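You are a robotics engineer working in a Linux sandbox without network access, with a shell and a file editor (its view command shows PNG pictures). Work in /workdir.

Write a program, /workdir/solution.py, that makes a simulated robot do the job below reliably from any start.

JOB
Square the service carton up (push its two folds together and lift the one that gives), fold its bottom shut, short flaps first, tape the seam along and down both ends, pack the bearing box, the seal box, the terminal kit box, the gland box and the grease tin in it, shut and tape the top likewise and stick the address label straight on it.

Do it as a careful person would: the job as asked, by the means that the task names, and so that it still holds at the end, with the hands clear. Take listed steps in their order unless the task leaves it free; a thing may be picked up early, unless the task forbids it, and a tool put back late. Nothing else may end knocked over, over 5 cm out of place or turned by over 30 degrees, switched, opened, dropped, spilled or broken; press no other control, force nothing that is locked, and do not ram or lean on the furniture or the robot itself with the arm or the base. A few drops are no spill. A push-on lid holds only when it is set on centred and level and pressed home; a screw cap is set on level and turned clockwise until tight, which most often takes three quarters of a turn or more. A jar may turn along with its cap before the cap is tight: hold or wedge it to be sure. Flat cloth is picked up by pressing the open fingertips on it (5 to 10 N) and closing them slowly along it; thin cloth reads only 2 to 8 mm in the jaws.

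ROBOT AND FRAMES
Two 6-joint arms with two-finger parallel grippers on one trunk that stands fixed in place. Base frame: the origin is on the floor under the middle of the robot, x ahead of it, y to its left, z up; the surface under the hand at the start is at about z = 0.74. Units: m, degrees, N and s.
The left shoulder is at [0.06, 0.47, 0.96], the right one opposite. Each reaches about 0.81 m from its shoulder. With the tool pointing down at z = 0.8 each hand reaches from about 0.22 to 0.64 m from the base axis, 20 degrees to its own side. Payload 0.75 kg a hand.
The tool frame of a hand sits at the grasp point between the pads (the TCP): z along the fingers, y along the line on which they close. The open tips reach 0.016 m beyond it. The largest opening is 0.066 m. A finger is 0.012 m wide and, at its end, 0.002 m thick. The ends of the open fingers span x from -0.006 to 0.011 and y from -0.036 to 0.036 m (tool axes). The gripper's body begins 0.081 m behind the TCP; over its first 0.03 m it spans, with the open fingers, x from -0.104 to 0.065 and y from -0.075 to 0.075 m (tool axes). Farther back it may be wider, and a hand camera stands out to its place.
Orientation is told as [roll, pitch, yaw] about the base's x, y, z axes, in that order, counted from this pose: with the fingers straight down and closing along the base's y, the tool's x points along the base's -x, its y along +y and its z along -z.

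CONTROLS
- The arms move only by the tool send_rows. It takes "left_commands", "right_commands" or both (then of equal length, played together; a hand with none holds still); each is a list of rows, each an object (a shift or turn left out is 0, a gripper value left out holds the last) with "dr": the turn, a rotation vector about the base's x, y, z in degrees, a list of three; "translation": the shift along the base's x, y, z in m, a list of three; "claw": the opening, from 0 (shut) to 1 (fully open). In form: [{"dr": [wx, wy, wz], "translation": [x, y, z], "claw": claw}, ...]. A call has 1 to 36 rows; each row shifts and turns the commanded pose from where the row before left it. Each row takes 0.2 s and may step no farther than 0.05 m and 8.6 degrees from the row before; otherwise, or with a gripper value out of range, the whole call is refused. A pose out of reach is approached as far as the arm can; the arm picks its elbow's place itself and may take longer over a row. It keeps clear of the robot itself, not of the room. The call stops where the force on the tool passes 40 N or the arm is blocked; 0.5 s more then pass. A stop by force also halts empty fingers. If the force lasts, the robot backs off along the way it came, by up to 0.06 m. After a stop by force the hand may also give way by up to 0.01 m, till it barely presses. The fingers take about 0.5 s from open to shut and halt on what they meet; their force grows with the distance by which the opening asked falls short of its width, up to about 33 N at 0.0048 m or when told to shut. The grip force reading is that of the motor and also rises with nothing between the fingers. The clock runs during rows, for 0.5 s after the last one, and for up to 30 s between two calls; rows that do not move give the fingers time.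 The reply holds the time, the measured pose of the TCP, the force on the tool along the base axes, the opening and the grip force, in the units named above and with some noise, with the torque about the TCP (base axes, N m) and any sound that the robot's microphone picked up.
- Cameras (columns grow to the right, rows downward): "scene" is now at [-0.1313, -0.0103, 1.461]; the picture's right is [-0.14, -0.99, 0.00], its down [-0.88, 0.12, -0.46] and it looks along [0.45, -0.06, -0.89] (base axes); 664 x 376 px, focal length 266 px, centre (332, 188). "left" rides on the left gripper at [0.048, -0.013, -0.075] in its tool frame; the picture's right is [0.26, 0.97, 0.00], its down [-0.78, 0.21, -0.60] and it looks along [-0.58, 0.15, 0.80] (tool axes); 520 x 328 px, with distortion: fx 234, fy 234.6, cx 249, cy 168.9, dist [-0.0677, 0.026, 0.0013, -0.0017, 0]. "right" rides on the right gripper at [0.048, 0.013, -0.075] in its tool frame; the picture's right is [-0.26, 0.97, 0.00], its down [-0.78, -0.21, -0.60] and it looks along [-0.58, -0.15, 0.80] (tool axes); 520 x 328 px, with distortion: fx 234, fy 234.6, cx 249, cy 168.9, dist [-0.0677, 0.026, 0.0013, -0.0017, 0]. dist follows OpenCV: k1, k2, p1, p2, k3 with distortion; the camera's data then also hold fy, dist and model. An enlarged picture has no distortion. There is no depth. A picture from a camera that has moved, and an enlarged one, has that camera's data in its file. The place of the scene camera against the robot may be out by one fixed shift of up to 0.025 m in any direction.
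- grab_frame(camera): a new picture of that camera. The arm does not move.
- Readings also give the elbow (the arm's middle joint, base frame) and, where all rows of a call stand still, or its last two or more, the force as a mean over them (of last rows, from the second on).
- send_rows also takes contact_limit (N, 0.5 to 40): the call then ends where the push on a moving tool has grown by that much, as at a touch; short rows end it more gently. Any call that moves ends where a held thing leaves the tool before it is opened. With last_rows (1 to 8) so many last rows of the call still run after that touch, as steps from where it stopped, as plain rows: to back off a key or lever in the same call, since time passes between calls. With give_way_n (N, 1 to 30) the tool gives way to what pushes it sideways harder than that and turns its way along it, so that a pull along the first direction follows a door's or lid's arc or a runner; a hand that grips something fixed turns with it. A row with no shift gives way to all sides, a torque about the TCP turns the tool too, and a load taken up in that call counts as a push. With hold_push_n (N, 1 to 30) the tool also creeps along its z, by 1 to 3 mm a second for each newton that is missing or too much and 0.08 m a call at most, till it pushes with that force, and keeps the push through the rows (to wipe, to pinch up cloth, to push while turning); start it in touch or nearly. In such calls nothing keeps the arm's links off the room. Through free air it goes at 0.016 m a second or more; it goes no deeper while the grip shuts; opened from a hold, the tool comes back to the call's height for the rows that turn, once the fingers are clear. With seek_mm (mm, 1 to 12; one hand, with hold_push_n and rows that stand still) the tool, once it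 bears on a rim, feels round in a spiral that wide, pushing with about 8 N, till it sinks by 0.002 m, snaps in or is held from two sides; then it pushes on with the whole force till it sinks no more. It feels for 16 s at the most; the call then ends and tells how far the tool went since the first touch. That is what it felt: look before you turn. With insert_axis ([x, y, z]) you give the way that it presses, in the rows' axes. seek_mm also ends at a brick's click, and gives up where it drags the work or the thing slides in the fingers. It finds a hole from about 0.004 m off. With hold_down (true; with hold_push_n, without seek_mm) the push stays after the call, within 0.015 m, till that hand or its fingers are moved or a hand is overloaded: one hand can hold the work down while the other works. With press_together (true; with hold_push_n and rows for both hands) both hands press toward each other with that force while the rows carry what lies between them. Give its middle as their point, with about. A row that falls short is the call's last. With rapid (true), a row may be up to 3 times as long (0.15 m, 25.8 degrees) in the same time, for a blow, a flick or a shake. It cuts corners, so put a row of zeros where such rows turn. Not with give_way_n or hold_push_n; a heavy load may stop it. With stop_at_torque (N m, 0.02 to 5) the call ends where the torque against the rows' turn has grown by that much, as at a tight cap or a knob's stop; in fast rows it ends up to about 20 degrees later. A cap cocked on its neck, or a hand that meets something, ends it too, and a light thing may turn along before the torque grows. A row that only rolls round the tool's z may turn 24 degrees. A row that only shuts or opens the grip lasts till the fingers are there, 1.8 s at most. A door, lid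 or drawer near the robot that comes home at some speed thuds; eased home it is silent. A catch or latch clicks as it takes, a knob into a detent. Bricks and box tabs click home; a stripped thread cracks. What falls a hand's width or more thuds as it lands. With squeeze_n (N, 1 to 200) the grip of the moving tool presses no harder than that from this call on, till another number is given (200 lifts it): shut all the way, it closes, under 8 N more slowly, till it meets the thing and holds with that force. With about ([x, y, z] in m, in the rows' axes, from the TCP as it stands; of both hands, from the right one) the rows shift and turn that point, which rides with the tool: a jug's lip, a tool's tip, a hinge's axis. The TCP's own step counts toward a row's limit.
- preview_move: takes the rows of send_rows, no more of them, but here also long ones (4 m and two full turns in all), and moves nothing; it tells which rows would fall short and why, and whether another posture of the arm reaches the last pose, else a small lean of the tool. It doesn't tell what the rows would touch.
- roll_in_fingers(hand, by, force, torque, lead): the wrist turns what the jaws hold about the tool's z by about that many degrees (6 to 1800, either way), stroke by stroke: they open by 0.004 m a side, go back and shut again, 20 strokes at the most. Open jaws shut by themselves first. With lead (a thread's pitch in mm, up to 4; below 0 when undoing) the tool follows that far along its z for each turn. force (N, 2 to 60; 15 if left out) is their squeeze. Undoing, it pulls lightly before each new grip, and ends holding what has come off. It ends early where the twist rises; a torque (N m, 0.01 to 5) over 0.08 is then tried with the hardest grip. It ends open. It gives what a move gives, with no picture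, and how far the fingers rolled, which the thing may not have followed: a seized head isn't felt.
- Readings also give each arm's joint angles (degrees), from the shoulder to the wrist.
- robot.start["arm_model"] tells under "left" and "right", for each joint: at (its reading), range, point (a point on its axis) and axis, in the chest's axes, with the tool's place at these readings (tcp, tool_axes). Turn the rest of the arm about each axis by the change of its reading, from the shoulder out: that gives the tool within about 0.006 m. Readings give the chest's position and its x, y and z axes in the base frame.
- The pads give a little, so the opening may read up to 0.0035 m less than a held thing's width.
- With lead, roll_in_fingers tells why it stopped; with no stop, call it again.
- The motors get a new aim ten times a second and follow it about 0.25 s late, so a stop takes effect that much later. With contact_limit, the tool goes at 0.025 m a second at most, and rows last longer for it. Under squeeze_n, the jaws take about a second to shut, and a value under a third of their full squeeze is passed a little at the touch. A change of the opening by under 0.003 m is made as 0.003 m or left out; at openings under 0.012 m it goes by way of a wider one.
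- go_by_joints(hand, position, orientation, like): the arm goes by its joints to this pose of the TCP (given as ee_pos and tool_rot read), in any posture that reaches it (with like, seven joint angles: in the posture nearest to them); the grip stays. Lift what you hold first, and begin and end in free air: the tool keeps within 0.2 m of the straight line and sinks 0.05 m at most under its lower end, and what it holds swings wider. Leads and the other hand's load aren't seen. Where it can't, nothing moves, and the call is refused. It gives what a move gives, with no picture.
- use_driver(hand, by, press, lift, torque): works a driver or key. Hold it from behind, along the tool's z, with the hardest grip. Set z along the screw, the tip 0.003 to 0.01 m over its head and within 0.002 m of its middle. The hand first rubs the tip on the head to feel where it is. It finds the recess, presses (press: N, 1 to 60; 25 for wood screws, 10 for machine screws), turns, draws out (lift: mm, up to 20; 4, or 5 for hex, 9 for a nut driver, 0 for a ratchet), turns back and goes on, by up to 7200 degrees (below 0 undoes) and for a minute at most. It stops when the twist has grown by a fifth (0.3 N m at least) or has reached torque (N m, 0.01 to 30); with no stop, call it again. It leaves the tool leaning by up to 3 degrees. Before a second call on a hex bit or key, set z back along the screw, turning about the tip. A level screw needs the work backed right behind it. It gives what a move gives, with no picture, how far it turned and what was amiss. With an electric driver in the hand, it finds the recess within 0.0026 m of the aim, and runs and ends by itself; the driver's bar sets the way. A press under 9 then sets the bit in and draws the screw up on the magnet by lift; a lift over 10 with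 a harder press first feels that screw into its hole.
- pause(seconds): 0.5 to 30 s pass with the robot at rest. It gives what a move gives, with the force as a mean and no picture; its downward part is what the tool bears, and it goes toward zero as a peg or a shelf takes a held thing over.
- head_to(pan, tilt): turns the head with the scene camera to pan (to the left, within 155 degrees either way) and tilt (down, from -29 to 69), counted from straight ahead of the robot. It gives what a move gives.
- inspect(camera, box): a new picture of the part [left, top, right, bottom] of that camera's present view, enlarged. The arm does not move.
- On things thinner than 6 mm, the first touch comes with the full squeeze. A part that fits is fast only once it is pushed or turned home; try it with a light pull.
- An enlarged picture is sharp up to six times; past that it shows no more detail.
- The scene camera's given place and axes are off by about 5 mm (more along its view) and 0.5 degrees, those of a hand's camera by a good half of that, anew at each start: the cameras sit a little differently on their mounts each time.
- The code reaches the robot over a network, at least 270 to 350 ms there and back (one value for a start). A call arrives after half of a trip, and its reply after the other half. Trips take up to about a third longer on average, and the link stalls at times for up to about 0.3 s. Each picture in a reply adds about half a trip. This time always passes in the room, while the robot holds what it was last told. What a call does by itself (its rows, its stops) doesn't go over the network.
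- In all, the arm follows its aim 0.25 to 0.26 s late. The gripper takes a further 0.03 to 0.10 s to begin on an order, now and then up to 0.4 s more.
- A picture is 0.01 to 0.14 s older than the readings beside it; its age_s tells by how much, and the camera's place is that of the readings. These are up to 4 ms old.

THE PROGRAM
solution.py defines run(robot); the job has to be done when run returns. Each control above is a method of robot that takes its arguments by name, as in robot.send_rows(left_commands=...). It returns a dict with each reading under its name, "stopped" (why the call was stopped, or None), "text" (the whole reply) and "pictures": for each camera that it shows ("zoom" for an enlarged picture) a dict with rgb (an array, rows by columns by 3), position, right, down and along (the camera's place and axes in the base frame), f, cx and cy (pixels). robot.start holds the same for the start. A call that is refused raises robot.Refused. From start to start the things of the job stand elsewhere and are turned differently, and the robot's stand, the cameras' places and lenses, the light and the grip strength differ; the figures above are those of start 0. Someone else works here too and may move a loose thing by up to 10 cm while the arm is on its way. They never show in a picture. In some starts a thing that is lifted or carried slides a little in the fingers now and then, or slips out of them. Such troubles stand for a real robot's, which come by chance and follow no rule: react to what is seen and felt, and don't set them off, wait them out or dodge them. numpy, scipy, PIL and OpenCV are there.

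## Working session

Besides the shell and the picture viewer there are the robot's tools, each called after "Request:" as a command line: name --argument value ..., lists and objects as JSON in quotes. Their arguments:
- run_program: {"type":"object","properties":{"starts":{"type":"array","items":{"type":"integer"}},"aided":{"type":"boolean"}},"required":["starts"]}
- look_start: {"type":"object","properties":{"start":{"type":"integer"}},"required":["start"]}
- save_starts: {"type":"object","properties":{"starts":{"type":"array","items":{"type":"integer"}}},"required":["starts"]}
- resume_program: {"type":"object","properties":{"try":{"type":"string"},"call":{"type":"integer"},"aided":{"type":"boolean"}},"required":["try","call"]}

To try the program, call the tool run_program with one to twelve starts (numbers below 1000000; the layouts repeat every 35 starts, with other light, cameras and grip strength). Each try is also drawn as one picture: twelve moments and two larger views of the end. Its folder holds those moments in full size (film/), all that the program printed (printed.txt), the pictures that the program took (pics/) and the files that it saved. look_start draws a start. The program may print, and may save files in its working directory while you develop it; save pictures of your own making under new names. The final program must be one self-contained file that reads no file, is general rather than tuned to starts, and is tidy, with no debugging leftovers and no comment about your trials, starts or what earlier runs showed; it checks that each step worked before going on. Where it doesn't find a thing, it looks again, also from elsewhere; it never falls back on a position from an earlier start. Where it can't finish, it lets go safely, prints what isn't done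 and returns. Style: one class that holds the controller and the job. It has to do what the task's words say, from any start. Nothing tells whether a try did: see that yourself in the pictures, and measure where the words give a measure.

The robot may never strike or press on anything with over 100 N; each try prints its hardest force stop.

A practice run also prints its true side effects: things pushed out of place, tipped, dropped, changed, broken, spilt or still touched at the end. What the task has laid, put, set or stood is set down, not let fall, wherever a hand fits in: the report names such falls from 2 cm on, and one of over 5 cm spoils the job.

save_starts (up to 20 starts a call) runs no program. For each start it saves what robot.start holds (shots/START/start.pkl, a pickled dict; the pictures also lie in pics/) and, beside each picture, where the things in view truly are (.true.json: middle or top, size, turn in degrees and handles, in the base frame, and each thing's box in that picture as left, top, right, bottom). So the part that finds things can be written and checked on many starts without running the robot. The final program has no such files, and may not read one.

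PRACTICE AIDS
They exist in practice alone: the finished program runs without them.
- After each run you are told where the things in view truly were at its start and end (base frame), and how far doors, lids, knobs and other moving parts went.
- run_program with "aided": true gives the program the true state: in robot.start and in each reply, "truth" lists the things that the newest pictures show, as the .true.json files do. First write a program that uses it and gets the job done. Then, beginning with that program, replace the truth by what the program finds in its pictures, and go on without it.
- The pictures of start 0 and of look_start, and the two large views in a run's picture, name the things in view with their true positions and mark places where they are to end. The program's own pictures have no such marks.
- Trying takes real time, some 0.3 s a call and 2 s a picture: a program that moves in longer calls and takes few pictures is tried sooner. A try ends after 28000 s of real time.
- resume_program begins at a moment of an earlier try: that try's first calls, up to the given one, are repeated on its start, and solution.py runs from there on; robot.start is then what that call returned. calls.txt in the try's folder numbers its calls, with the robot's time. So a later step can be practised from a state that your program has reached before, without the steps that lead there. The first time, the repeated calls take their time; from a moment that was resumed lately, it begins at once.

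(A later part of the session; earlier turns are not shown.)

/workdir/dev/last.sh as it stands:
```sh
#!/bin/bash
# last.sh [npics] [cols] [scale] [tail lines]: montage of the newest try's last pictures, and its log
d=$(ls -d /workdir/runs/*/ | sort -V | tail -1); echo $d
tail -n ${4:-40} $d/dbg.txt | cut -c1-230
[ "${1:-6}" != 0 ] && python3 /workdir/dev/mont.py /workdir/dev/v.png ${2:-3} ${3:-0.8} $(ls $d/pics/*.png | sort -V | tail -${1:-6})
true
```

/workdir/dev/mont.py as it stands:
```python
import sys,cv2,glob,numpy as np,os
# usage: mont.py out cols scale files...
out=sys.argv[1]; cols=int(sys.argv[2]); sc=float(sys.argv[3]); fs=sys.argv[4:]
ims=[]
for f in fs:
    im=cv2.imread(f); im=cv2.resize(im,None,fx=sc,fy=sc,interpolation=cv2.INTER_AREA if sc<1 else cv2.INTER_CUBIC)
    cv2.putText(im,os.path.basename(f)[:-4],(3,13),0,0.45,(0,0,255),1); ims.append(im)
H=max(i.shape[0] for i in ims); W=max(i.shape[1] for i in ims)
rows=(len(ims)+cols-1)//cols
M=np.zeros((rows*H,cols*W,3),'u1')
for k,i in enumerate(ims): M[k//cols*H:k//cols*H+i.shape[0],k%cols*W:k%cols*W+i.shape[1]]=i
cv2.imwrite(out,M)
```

```bash
cd /workdir; dev/last.sh 14 4 0.6 40
```

```text
/workdir/runs/015_start21/
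[1] jgo left [0.25 0.5  1.1 ] err [ 2.2 -0.3 -2.4] [-0.   0.3  0.1] [ -9. -30. 111.   0. 100.  -9.] None
[2] jgo right [ 0.25 -0.5   1.05] err [-0.2  0.9 -2.1] [0.1 0.8 0.1] [ -9. -31. 121.   0.  91.  -9.] None
[4] red tape gun [0.464, -0.386, 0.769] [0.307, 0.125, 0.058] yaw 10.0 tilt 0 [0.74, 0.798] [[0.375, -0.419, 0.769]] {}
[16] grip right 0 0.0218 33.1 None
[16] r [ 0.4221 -0.4113  0.7663] [0.1 0.  9.6] err [-2.9 -0.7 -2.6] [-0.   0.7 -0.5] F [-3.9, -0.9, 3.5] q [  9  26 117   0  38  -1] 0.0218
[17] red tape gun [0.464, -0.385, 0.769] [0.307, 0.125, 0.058] yaw 10.0 tilt 0 [0.74, 0.798] [[0.375, -0.418, 0.769]] {}
[18] r cmd [ 0.425  -0.4106  0.8089] err [-11.2  -2.7 -14.3] [-0.5  2.6  0. ] F [0.1, -0.9, -12.1] q [  9  21 117   0  44  -1] op 0.0218
[19] red tape gun [0.456, -0.386, 0.789] [0.307, 0.125, 0.058] yaw 11.0 tilt 9 [0.735, 0.843] [[0.369, -0.421, 0.804]] {}
[20] r cmd [ 0.425  -0.4106  0.8589] err [-10.7  -2.6 -15.6] [-0.5  2.8  0. ] F [1.6, 0.4, -11.2] q [  9  15 115   0  52  -1] op 0.0218
[21] red tape gun [0.456, -0.387, 0.824] [0.307, 0.125, 0.058] yaw 11.0 tilt 24 [0.733, 0.915] [[0.376, -0.42, 0.863]] {}
[23] r cmd [ 0.425  -0.4106  0.7689] err [-1.6 -1.  -0.8] [-0.1  0.4 -0.4] F [0.3, -0.5, 6.2] q [  9  26 117   0  38  -1] op 0.0218
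[24] grip right 0.75 0.0498 0.0 None
[26] red tape gun [0.465, -0.385, 0.769] [0.307, 0.125, 0.058] yaw 11.0 tilt 0 [0.74, 0.798] [[0.376, -0.42, 0.769]] {}
[27] ["right hand out of reach, approached as far as the arm can: row 6 (row 6: the arm can't take that pose from this posture; short by 0.0 m and 5.0 degrees)"]
[28] ["right hand out of reach, approached as far as the arm can: row 1 (row 1: the arm can't take that pose from this posture; short by 0.016 m and 0.0 degrees)"]
[29] ["right hand out of reach, approached as far as the arm can: row 1 (row 1: the arm can't take that pose from this posture; short by 0.008 m and 2.0 degrees)"]
[30] ["right hand out of reach, approached as far as the arm can: row 1 (row 1: the arm can't take that pose from this posture; short by 0.009 m and 2.0 degrees)"]
[31] ["right hand out of reach, approached as far as the arm can: row 1 (row 1: the arm can't take that pose from this posture; short by 0.009 m and 2.0 degrees)"]
[33] ["right hand out of reach, approached as far as the arm can: row 1 (row 1: the arm can't take that pose from this posture; short by 0.008 m and 0.0 degrees)"]
[34] ["right hand out of reach, approached as far as the arm can: row 1 (row 1: the arm can't take that pose from this posture; short by 0.009 m and 2.0 degrees)"]
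[35] ["right hand out of reach, approached as far as the arm can: row 1 (row 1: the arm can't take that pose from this posture; short by 0.009 m and 2.0 degrees)"]
[36] ["right hand out of reach, approached as far as the arm can: row 1 (row 1: the arm can't take that pose from this posture; short by 0.009 m and 2.0 degrees)"]
[38] grip right 0 0.0 25.1 None
[38] r [ 0.422  -0.4115  0.8352] [ -0.3 -32.9  10.5] err [ -9.   -5.8 331.8] [-13.9  67.9  -3.5] F [-0.3, -1.0, 0.4] q [  9   6 140  33   1 -34] 0.0
[39] red tape gun [0.465, -0.385, 0.769] [0.307, 0.125, 0.058] yaw 11.0 tilt 0 [0.74, 0.798] [[0.376, -0.42, 0.769]] {}
[40] r cmd [ 0.431  -0.4057  0.5434] err [-12.5  -6.7 322.7] [-14.1  69.2  -3.8] F [0.1, -0.1, -7.5] q [  9   0 138   2  10  -3] op 0.0
[41] red tape gun [0.465, -0.385, 0.769] [0.307, 0.125, 0.058] yaw 11.0 tilt 0 [0.74, 0.798] [[0.376, -0.42, 0.769]] {}
[42] r cmd [ 0.431  -0.4057  0.5934] err [-11.7  -6.2 322.7] [-14.2  69.2  -3.7] F [0.6, 0.4, -7.5] q [  9  -8 134   1  22  -2] op 0.0
[43] red tape gun [0.465, -0.385, 0.769] [0.307, 0.125, 0.058] yaw 11.0 tilt 0 [0.74, 0.798] [[0.376, -0.42, 0.769]] {}
[45] r cmd [ 0.431  -0.4057  0.5034] err [ -8.8  -3.8 333.2] [-14.2  67.8  -3.5] F [1.5, -1.0, 4.4] q [  9   6 140   7   1  -8] op 0.0
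[46] grip right 0.75 0.0493 0.1 None
```

View /workdir/dev/v.png

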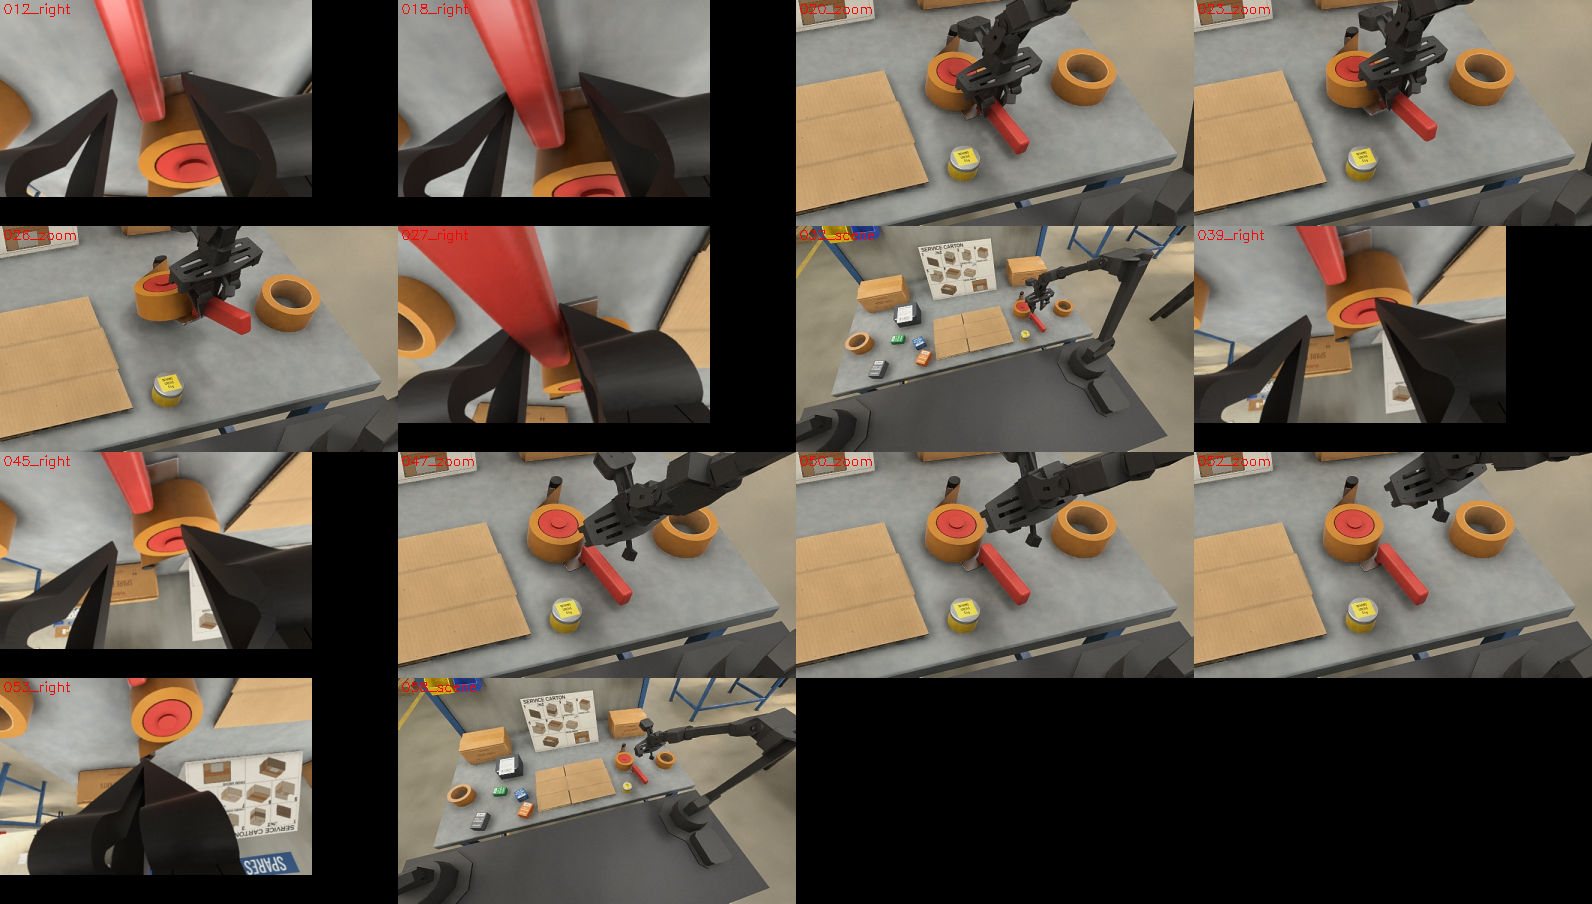

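```bash
cd /workdir; ls; ls dev runs; cat dev/lib.py
```

```text
dev
pics
runs
shots
solution.py
start0
tools_truth.py
dev:
__pycache__
cam.py
e1.py
e2.py
e3.py
fitk.py
harness.py
last.sh
lib.py
m0.png
m1.png
mk.py
mont.py
v.png

runs:
002_start1
003_start0
005_start0
006_start0
007_start0
008_start0
009_start0
010_start21
011_start21
012_start21
013_start21
014_start21
015_start21
import numpy as np, json, sys
from scipy.spatial.transform import Rotation as Rot
np.set_printoptions(precision=4,suppress=True,linewidth=200)
A=lambda *a: np.array(a[0] if len(a)==1 else a,float)
DOWN=np.diag([-1.,1,-1]); H=('left','right')
def unit(v): v=np.asarray(v,float); return v/np.linalg.norm(v)
def rot(rpy): return Rot.from_euler('xyz',rpy,degrees=True).as_matrix()@DOWN
def rpy(R): return Rot.from_matrix(R@DOWN).as_euler('xyz',degrees=True)
def turn(axis,deg): return Rot.from_rotvec(unit(axis)*np.radians(deg)).as_matrix()
def rz(d): return turn([0,0,1],d)
def rv(R): return Rot.from_matrix(R).as_rotvec(degrees=True)
def frame(z,y=None,x=None):
    z=unit(z)
    if y is not None: x=unit(np.cross(y,z))
    else: x=unit(np.asarray(x)-z*(z@np.asarray(x)))
    return np.stack([x,np.cross(z,x),z],1)
def aim(yaw,lean,roll=0):
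    "fingers lean from straight down toward the heading yaw; roll about the fingers"
    return rz(yaw)@turn([0,1,0],-lean)@DOWN@rz(roll)
LO=A(-175,-104,2,-175,-105,-175); HI=A(175,70,178,175,126,175)
def fk(h,q,links=False):
    s=1 if h=='right' else -1
    R=rz(s*q[0]); p0=A(.06,-.47*s,.96)
    R=R@turn([0,1,0],q[1]); p1=p0+R@A(.06,0,.3)
    R=R@turn([0,1,0],q[2]); p2=p1+R@A(0,0,.3)
    R=R@rz(s*q[3])@turn([0,1,0],q[4])@rz(s*q[5]); p3=p2+R@A(0,0,.1998)
    return (p0,p1,p2,p3,R) if links else (p3,R)
def ik(h,p,R,flip=False):
    s=1 if h=='right' else -1
    w=p-R[:,2]*.1998-A(.06,-.47*s,.96); a=np.hypot(.06,.3); off=np.degrees(np.arctan2(.06,.3))
    r=np.hypot(w[0],w[1]); d=np.linalg.norm(w); c=(d*d-a*a-.09)/(2*a*.3)
    if abs(c)>1: return None
    e=np.arccos(c); q1=np.degrees(np.arctan2(w[1],w[0]))
    q2=np.degrees(np.arctan2(r,w[2])-np.arctan2(.3*np.sin(e),a+.3*np.cos(e)))-off; q3=np.degrees(e)+off
    M=(rz(q1)@turn([0,1,0],q2+q3)).T@R
    q4,q5,q6=Rot.from_matrix(M).as_euler('ZYZ',degrees=True)
    if flip: q4,q5,q6=(q4+360)%360-180,-q5,(q6+360)%360-180
    return A(s*q1,q2,q3,s*q4,q5,s*q6)
class Rig:
    def __init__(s,robot):
        s.r=robot; s.last=robot.start; s.truth={}
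        s.cmd={h:s.pose(h) for h in H}; s.f=open('dbg.txt','w') if robot._r else sys.stdout; s.note(robot.start)
    def log(s,*a):
        if s.r._r: print(f'[{s.r.n}]',*a,file=s.f,flush=True)
    def note(s,r):
        if 'left_ee_pos' in r: s.last=r
        for t in r.get('truth',[]) or []: s.truth[t['name'].replace('service carton','c').strip()]=t
        return r
    def pose(s,h): return A(s.last[h+'_ee_pos']),rot(s.last[h+'_tool_rot'])
    def q(s,h): return A(s.last[h+'_joint angles'])[[0,1,3,4,5,6]]
    def go(s,left=None,right=None,v=0.15,w=35,rest=1,claw=None,quiet=False,**kw):
        "left/right: a pose or a list of poses (same count)"
        W={h:([x] if isinstance(x,tuple) else list(x)) for h,x in (('left',left),('right',right)) if x is not None}
        cur={h:s.cmd[h] for h in W}; rows={h:[] for h in W}; poses={h:[] for h in W}
        for k in range(max(map(len,W.values()))):
            T={h:W[h][min(k,len(W[h])-1)] for h in W}
            T={h:(A(T[h][0]),cur[h][1] if T[h][1] is None else T[h][1]) for h in W}
            D={h:(T[h][0]-cur[h][0],rv(T[h][1]@cur[h][1].T)) for h in W}
            n=max(1,int(np.ceil(max(max(np.linalg.norm(d)/v,np.linalg.norm(a)/w) for d,a in D.values())/.2-1e-6)))
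            for h in W:
                for i in range(n):
                    rows[h].append({'translation':[float(x) for x in D[h][0]/n],'dr':[float(x) for x in D[h][1]/n]})
                    poses[h].append((cur[h][0]+D[h][0]*(i+1)/n,Rot.from_rotvec(D[h][1]*(i+1)/n,degrees=True).as_matrix()@cur[h][1]))
                cur[h]=T[h]
        for h in W:
            rows[h]+=[{} for _ in range(rest)]; poses[h]+=[cur[h]]*rest
            c=claw.get(h) if isinstance(claw,dict) else claw
            if c is not None: rows[h][0]['claw']=float(c)
        N=len(rows[h])
        for i in range(0,N,36):
            r=s.note(s.r.send_rows(**{h+'_commands':rows[h][i:i+36] for h in W},**kw))
            for h in W: s.cmd[h]=poses[h][min(i+36,N)-1]
            if r['stopped']:
                s.log('STOPPED',r['stopped'][:90])
                for h in W: s.cmd[h]=s.pose(h)
                break
        if not quiet:
            for h in W:
                p,R=s.pose(h)
                s.log(h[0],'cmd',cur[h][0],'err',((p-cur[h][0])*1e3).round(1),rv(R@cur[h][1].T).round(1),'F',r[h+'_ft_force'],'q',s.q(h).round().astype(int),'op',r[h+'_opening'])
        extra=[l for l in r['text'].split('\n') if not l.startswith(('stopped','stops so far','t:','left_','right_','chest','head','left joints','right joints'))]
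        if extra: s.log(extra)
        return r
    def grip(s,h,claw,**kw):
        r=s.note(s.r.send_rows(**{h+'_commands':[{'claw':float(claw)},{}]},**kw)); s.log('grip',h,claw,r[h+'_opening'],r[h+'_gripper_force'],r['stopped']); return r
    def jgo(s,h,p,R,flip=False):
        q=ik(h,A(p),R,flip); kw={}
        if q is not None: kw['like']=[float(x) for x in np.insert(q,2,0)]
        r=s.note(s.r.go_by_joints(hand=h,position=[float(x) for x in p],orientation=[float(x) for x in rpy(R)],**kw)); s.cmd[h]=(A(p),R)
        pp,RR=s.pose(h); s.log('jgo',h,A(p),'err',((pp-A(p))*1e3).round(1),rv(RR@R.T).round(1),s.q(h).round(),r['stopped']); return r
    def pic(s,cam='scene',box=None):
        r=s.note(s.r.inspect(camera=cam,box=[int(b) for b in box]) if box is not None else s.r.grab_frame(camera=cam)); return next(iter(r['pictures'].values()))
    def state(s):
        o=[]
        for n,t in s.truth.items():
            if n=='c': o.append(f"c {t['centre']} yaw {t['yaw']} tilt {t['tilt']}")
            elif n.startswith('c ') and 'now' in t: o.append(''.join(w[0] for w in n.split()[1:3])+f" {t['now']:.0f}")
        s.log(' | '.join(sorted(o)))

Z=A(0,0,1)
def tip(p,R): return (A(p)-R[:,2]*.016,R)
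def cframe(g):
    t=g.truth['c inside']; Y=t['yaw']; u=rz(Y)@A(1,0,0); w=rz(Y)@A(0,1,0)
    c=A(t['top'])+w*.0445; c[2]=.74
    return c,Y,u,w
def touch(g,h,d=-Z,step=.004,most=.04,keep=.002):
    "step along d until the tool stops following"
    p=g.pose(h)[0]; stalls=0
    for i in range(int(most/step)):
        g.go(**{h:(g.cmd[h][0]+d*step,None)},v=.03,quiet=True); n=g.pose(h)[0]; m=(n-p)@d; p=n
        if m<step*.35:
            g.log('touch',h,p,'err',((p-g.cmd[h][0])*1e3).round(1),g.last[h+'_ft_force'],i); return p
def at(p,R,off): return (A(p)-R@A(off),R)
def jac(h,q):
    p,R=fk(h,q); J=np.zeros((6,6))
    for i in range(6):
        d=np.array(q,float); d[i]+=1e-3; p2,R2=fk(h,d); J[:3,i]=(p2-p)/np.radians(1e-3); J[3:,i]=rv(R2@R.T)/1e-3
    return J
def servo(g,left=None,right=None,n=3,tol=.0007,free=None,v=.05,gain=.8):
    "correct the command until the reading is at the pose; free: direction not corrected"
    T={h:x for h,x in (('left',left),('right',right)) if x is not None}
    for i in range(n):
        C={}; worst=0
        for h,(p,R) in T.items():
            pp,RR=g.pose(h); e=p-pp; a=rv(R@RR.T)
            if free is not None: e=e-free*(e@free)
            worst=max(worst,np.linalg.norm(e)); C[h]=(g.cmd[h][0]+gain*e,Rot.from_rotvec(gain*a,degrees=True).as_matrix()@g.cmd[h][1])
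        if worst<tol: break
        g.go(**C,v=v,quiet=True)
def show(g,*hs):
    for h in hs or H:
        p,R=g.pose(h); g.log(h[0],p,rpy(R).round(1),'err',((p-g.cmd[h][0])*1e3).round(1),rv(R@g.cmd[h][1].T).round(1),'F',g.last[h+'_ft_force'],'q',g.q(h).round().astype(int),g.last[h+'_opening'])
KJ=A(78,180,180,50,50,20); SAG=A(0,.55,.35,0,0,0)
def lead(h,p,R,F=(0,0,0),M=(0,0,0)):
    "command that holds the pose while the hand exerts F, M"
    q=ik(h,A(p),R); return fk(h,q-SAG+np.degrees(jac(h,q).T@np.r_[F,M]/KJ))
def tstate(g,n):
    t=g.truth[n]; g.log(n,t['centre'],t.get('size'),'yaw',t['yaw'],'tilt',t['tilt'],t.get('foot_top_z'),t.get('handles',''),{k:v for k,v in t.items() if k not in('name','centre','size','yaw','tilt','foot_top_z','handles')})
def zoom(g,P,half=60,cam='scene'):
    from cam import proj
    if not hasattr(g,'p0'): g.p0=g.pic()
    c=proj(g.p0,A(P)); c=np.clip(c,[half*1.76,half],[664-half*1.76,376-half]); return g.pic(cam,[c[0]-half*1.76,c[1]-half,c[0]+half*1.76,c[1]+half])
```

```bash
cd /workdir; cat dev/harness.py dev/mk.py dev/last.sh dev/cam.py dev/mont.py; cat dev/e2.py; cat dev/e3.py
```

```text
"""Development only: records every call, and replays the first calls of an earlier try."""
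import pickle, os, sys, numpy as np, cv2, json
class Mismatch(BaseException): pass
def pack(r):
    if not isinstance(r,dict): return r
    r=dict(r); P={}
    for c,p in r.get('pictures',{}).items():
        p=dict(p); p['rgb']=cv2.imencode('.png',np.ascontiguousarray(p['rgb']),[cv2.IMWRITE_PNG_COMPRESSION,1])[1].tobytes(); P[c]=p
    r['pictures']=P; return r
def unpack(r):
    if not isinstance(r,dict): return r
    r=dict(r); P={}
    for c,p in r.get('pictures',{}).items():
        p=dict(p); p['rgb']=cv2.imdecode(np.frombuffer(p['rgb'],'u1'),1); P[c]=p
    r['pictures']=P; return r
def rundir(name):
    name=str(name)
    if os.path.isdir(name): return name
    import glob
    g=glob.glob('/workdir/runs/%s*'%(name.zfill(3)+'_' if name.isdigit() else name)); return sorted(g)[0]
def load(name):
    out=[]
    with open(rundir(name)+'/log.pkl','rb') as f:
        while True:
            try: out.append(pickle.load(f))
            except EOFError: return out
def same(a,b):
    if isinstance(a,dict): return isinstance(b,dict) and a.keys()==b.keys() and all(same(a[k],b[k]) for k in a)
    if isinstance(a,(list,tuple,np.ndarray)): return isinstance(b,(list,tuple,np.ndarray)) and len(a)==len(b) and all(same(x,y) for x,y in zip(a,b))
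    if isinstance(a,(float,np.floating)): return abs(a-b)<2e-5
    return a==b
class OffRefused(Exception): pass
class Rec:
    def __init__(s,robot,replay=None,upto=0,strict=True):
        s._r=robot; s.n=0; s._log=load(replay) if replay else None; s._upto=upto if replay else 0; s._strict=strict
        s.Refused=robot.Refused if robot else OffRefused
        s._f=open('log.pkl','wb') if robot else None
        first=s._log[0] if replay else ('start',{},pack(robot.start))
        s.start=unpack(first[2]); s._w(first)
    def _w(s,e):
        if s._f: pickle.dump(e,s._f); s._f.flush()
    def __getattr__(s,name):
        def call(**kw):
            s.n+=1
            if s.n<=s._upto:
                if s.n>=len(s._log): raise Mismatch(s.n-1,'end of log')
                e=s._log[s.n]
                if e[0]!=name or (s._strict and not same(e[1],kw)): raise Mismatch(s.n-1,name,e[0])
                s._w(e)
                if isinstance(e[2],str): raise s.Refused(e[2])
                return unpack(e[2])
            try: r=getattr(s._r,name)(**kw)
            except s._r.Refused as x:
                s._w((name,kw,str(x))); raise
            s._w((name,kw,pack(r))); return r
        return call
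"""mk.py exp.py [try]: writes solution.py for an experiment; with a try, finds the call to resume from."""
import sys,os,io,contextlib
sys.path.insert(0,'/workdir/dev'); import harness
src=open(sys.argv[1]).read(); rep=None; upto=0
if len(sys.argv)>2:
    rep=os.path.basename(harness.rundir(sys.argv[2])); g={'__name__':'x'}; exec(compile(src,sys.argv[1],'exec'),g)
    R=harness.Rec(None,rep,10**9)
    try: g['main'](R); upto=R.n
    except harness.Mismatch as m: upto=m.args[0]; print(m.args)
    if len(sys.argv)>3: upto=min(upto,int(sys.argv[3]))
    print('resume',rep,upto)
open('/workdir/solution.py','w').write("import sys; sys.path.insert(0,'/workdir/dev'); import harness\n"+src+f"\n\ndef run(robot):\n    main(harness.Rec(robot,{rep!r},{upto}))\n")
#!/bin/bash
# last.sh [npics] [cols] [scale] [tail lines]: montage of the newest try's last pictures, and its log
d=$(ls -d /workdir/runs/*/ | sort -V | tail -1); echo $d
tail -n ${4:-40} $d/dbg.txt | cut -c1-230
[ "${1:-6}" != 0 ] && python3 /workdir/dev/mont.py /workdir/dev/v.png ${2:-3} ${3:-0.8} $(ls $d/pics/*.png | sort -V | tail -${1:-6})
true
import numpy as np,cv2,json
def loadpic(f):
    p={k:(np.array(v) if isinstance(v,list) else v) for k,v in json.load(open(f[:-4]+'.json')).items()}; p['rgb']=cv2.imread(f)[:,:,::-1].copy(); return p
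def proj(p,P):
    P=np.asarray(P,float)-p['position']; d=P@p['along']; x=P@p['right']/d; y=P@p['down']/d
    if p.get('dist') is not None:
        k1,k2,p1,p2,k3=p['dist']; r=x*x+y*y; g=1+k1*r+k2*r*r+k3*r**3
        x,y=x*g+2*p1*x*y+p2*(r+2*x*x),y*g+p1*(r+2*y*y)+2*p2*x*y
    return np.stack([p['cx']+p['f']*x,p['cy']+p.get('fy',p['f'])*y],-1)
def ray(p,uv):
    K=np.array([[p['f'],0,p['cx']],[0,p.get('fy',p['f']),p['cy']],[0,0,1.]])
    x=cv2.undistortPoints(np.array(uv,float).reshape(-1,1,2),K,np.array(p['dist'],float) if p.get('dist') is not None else None).reshape(-1,2)
    return (x[:,:1]*p['right']+x[:,1:]*p['down']+p['along']).squeeze()
def onz(p,uv,z):
    d=ray(p,uv); return p['position']+d*((z-p['position'][2])/d[...,2])[...,None]
def top(p,c,yaw,z,sx,sy,res,grid=0.02):
    u=np.arange(-sx,sx,res); v=np.arange(sy,-sy,-res); U,V=np.meshgrid(u,v); a=np.radians(yaw)
    P=np.stack([c[0]+U*np.cos(a)-V*np.sin(a),c[1]+U*np.sin(a)+V*np.cos(a),np.full_like(U,z)],-1)
    m=proj(p,P).astype('f4'); im=cv2.remap(p['rgb'],m[...,0],m[...,1],cv2.INTER_CUBIC)[:,:,::-1].copy()
    if grid:
        o=im.copy()
        for g in np.arange(-20,21)*grid:
            x=int(round((g+sx)/res)); y=int(round((sy-g)/res))
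            cv2.line(o,(x,0),(x,im.shape[0]),(255,255,0),1); cv2.line(o,(0,y),(im.shape[1],y),(255,255,0),1)
            cv2.putText(im,'%d'%round(g*1e3),(x,10),0,.35,(0,0,255)); cv2.putText(im,'%d'%round(g*1e3),(0,y),0,.35,(0,0,255))
        im=cv2.addWeighted(im,.8,o,.2,0)
    return im
import sys,cv2,glob,numpy as np,os
# usage: mont.py out cols scale files...
out=sys.argv[1]; cols=int(sys.argv[2]); sc=float(sys.argv[3]); fs=sys.argv[4:]
ims=[]
for f in fs:
    im=cv2.imread(f); im=cv2.resize(im,None,fx=sc,fy=sc,interpolation=cv2.INTER_AREA if sc<1 else cv2.INTER_CUBIC)
    cv2.putText(im,os.path.basename(f)[:-4],(3,13),0,0.45,(0,0,255),1); ims.append(im)
H=max(i.shape[0] for i in ims); W=max(i.shape[1] for i in ims)
rows=(len(ims)+cols-1)//cols
M=np.zeros((rows*H,cols*W,3),'u1')
for k,i in enumerate(ims): M[k//cols*H:k//cols*H+i.shape[0],k%cols*W:k%cols*W+i.shape[1]]=i
cv2.imwrite(out,M)
from lib import *
def main(robot):
    g=Rig(robot)
    g.jgo('left',A(.3,.3,1.0),DOWN); g.jgo('right',A(.3,-.4,1.0),DOWN)
    robot.head_to(pan=0,tilt=55); g.pic(); g.state()
    c,Y,u,w=cframe(g); g.log(c,Y)
    P=lambda a,b,z:c+a*u+b*w+z*Z
    RL=aim(Y,25,-90); RR=aim(Y+180,15,90)
    T=tip
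    g.go(left=T(P(-.132,-.0,.08),RL),right=T(P(.305,0,.08),RR),claw=0,quiet=True)
    for z in (.02,.005):
        g.go(left=T(P(-.132,-.0,z),RL),right=T(P(.305,0,z),RR),v=.05,rest=2,quiet=True)
    pl=touch(g,'left'); pr=touch(g,'right')
    B=[200,100,464,249]
    L=T(P(-.132,0,0),RL)[0]; L[2]=pl[2]+.001; Rr=T(P(.305,0,0),RR)[0]; Rr[2]=pr[2]+.002
    servo(g,(L,RL),(Rr,RR),n=5); show(g)
    for k in range(9):
        g.go(left=(g.cmd['left'][0]+u*.005,None),right=(g.cmd['right'][0]-u*.006,None),v=.03,quiet=True)
        servo(g,(L,RL),(Rr+Z*(.004 if k>3 else 0),RR),n=2,free=u); show(g)
        if k>1: g.pic(box=B); g.state()
        if g.truth['c left wall']['now']>6: break
    g.pic('left'); g.pic('right')
    L=g.pose('left')[0]; Rr=g.pose('right')[0]
    for f,dz in ((18,.005),(18,.015),(22,.015),(26,.015),(30,.015),(34,.015)):
        g.go(left=lead('left',L,RL,u*f-Z*5),right=lead('right',Rr+Z*dz,RR,-u*f),v=.02,quiet=True); show(g)
        g.pic(box=B); g.state()
        if g.truth['c left wall']['now']>4: break
from lib import *
from cam import *
def main(robot):
    g=Rig(robot)
    g.jgo('left',A(.25,.5,1.1),DOWN); g.jgo('right',A(.25,-.5,1.05),DOWN)
    robot.head_to(pan=-15,tilt=55); g.p0=g.pic()
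    for lean in (0,45):
        t=g.truth['red tape gun']; tstate(g,'red tape gun'); G=rz(t['yaw']); c=A(t['centre'])
        R=aim(t['yaw'],lean,0); p=c+G@A(-.045,-.017,-.002)
        g.go(right=(p+Z*.08,R),claw=.75,quiet=True); g.go(right=(p+Z*.03,R),quiet=True); servo(g,right=(p+Z*.03,R)); g.pic('right')
        g.go(right=(g.cmd['right'][0]-Z*.03,None),v=.05,quiet=True);  servo(g,right=(p,R)); g.pic('right')
        g.grip('right',0); show(g,'right'); zoom(g,p); tstate(g,'red tape gun')
        c0=g.cmd['right']
        g.go(right=(c0[0]+Z*.04,None),v=.03); zoom(g,p); tstate(g,'red tape gun')
        g.go(right=(c0[0]+Z*.09,None),v=.03); zoom(g,p); tstate(g,'red tape gun'); g.pic('right')
        g.go(right=c0,v=.03); g.grip('right',.75); g.go(right=(c0[0]+Z*.08,None),quiet=True); g.pic()
```

View /workdir/start0/pics/000_scene.png

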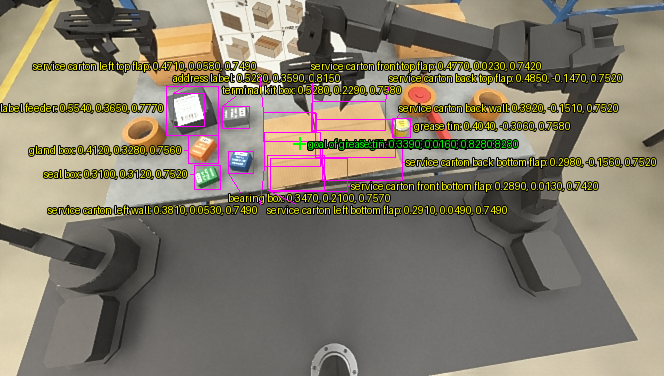

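```bash
cd /workdir; ls runs/015_start21 runs/015_start21/pics runs/014_start21 runs/013_start21 shots/21 pics | head -150; cat runs/014_start21/dbg.txt | cut -c1-220 | tail -50; cat shots/21/*scene*.true.json | head -c 6000
```

```text
pics:

runs/013_start21:
calls.txt
dbg.txt
film
film.png
log.pkl
pics
printed.txt
solution.py

runs/014_start21:
calls.txt
dbg.txt
film
film.png
log.pkl
pics
printed.txt
solution.py

runs/015_start21:
calls.txt
dbg.txt
film
film.png
log.pkl
pics
printed.txt
solution.py

runs/015_start21/pics:
000_left.json
000_left.png
000_right.json
000_right.png
000_scene.json
000_scene.png
005_scene.json
005_scene.png
012_right.json
012_right.png
018_right.json
018_right.png
020_zoom.json
020_zoom.png
023_zoom.json
023_zoom.png
026_zoom.json
026_zoom.png
027_right.json
027_right.png
032_scene.json
032_scene.png
039_right.json
039_right.png
045_right.json
045_right.png
047_zoom.json
047_zoom.png
050_zoom.json
050_zoom.png
052_zoom.json
052_zoom.png
053_right.json
053_right.png
058_scene.json
058_scene.png

shots/21:
pics
start.pkl
[1] jgo left [0.25 0.5  1.1 ] err [ 2.8 -0.2 -2.4] [-0.   0.3  0.1] [ -9. -30. 111.  -0. 100.  -9.] None
[4] jgo right [ 0.27 -0.03  1.  ] err [ -1.8   1.2 -12.5] [-1.1  1.1  0.7] [ 50.  14. 128. 132.  59. -11.] None
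[5] grip right 1 0.0659 0.0 None
[7] r [ 0.2703 -0.0298  0.9996] [86.3 50.5 -4.8] err [  0.1   1.5 -12.7] [-1.5  1.   0.2] F [4.9, 6.2, -5.7] q [ 50  13 128 133  58 -12] 0.0659
[9] jgo right [ 0.27 -0.03  1.  ] err [ 0.2  0.  -3.1] [-0.3  0.2 -0. ] [ 50.  13. 128. 133.  58. -12.] None
[10] grip right 0 0.0 23.6 None
[13] r [ 0.2703 -0.0302  0.9963] [85.9 50.9 -5.1] err [ -0.   -0.2 -13.1] [-1.5  1.2 -0.1] F [3.7, 4.4, -4.1] q [ 50  13 128 133  58 -12] 0.0
[15] jgo right [ 0.27 -0.03  1.  ] err [-0.8 -0.3 -4.2] [-0.5  0.   0.2] [ 50.  13. 128. 133.  58.  78.] None
[16] grip right 0 0.0 22.9 None
[19] r [ 0.2706 -0.0306  0.9961] [ -86.6   39.1 -179.8] err [ -0.2  -1.6 -15.3] [-2.   1.1 -0.1] F [2.7, 2.2, -5.3] q [ 50  13 128 133  58  78] 0.0
[21] jgo right [ 0.27 -0.03  1.  ] err [ 0.5 -0.5 -3.5] [-0.4  0.  -0.2] [ 50.  13. 128. 133.  58.  78.] None
[22] grip right 1 0.0658 0.1 None
[25] r [ 0.2693 -0.0304  0.9964] [ -86.8   39.  -179.7] err [ -2.2  -1.7 -14.6] [-1.7  0.8  0.2] F [2.6, 2.7, -4.0] q [ 50  13 128 133  58  78] 0.0658cat: 'shots/21/*scene*.true.json': No such file or directory
```

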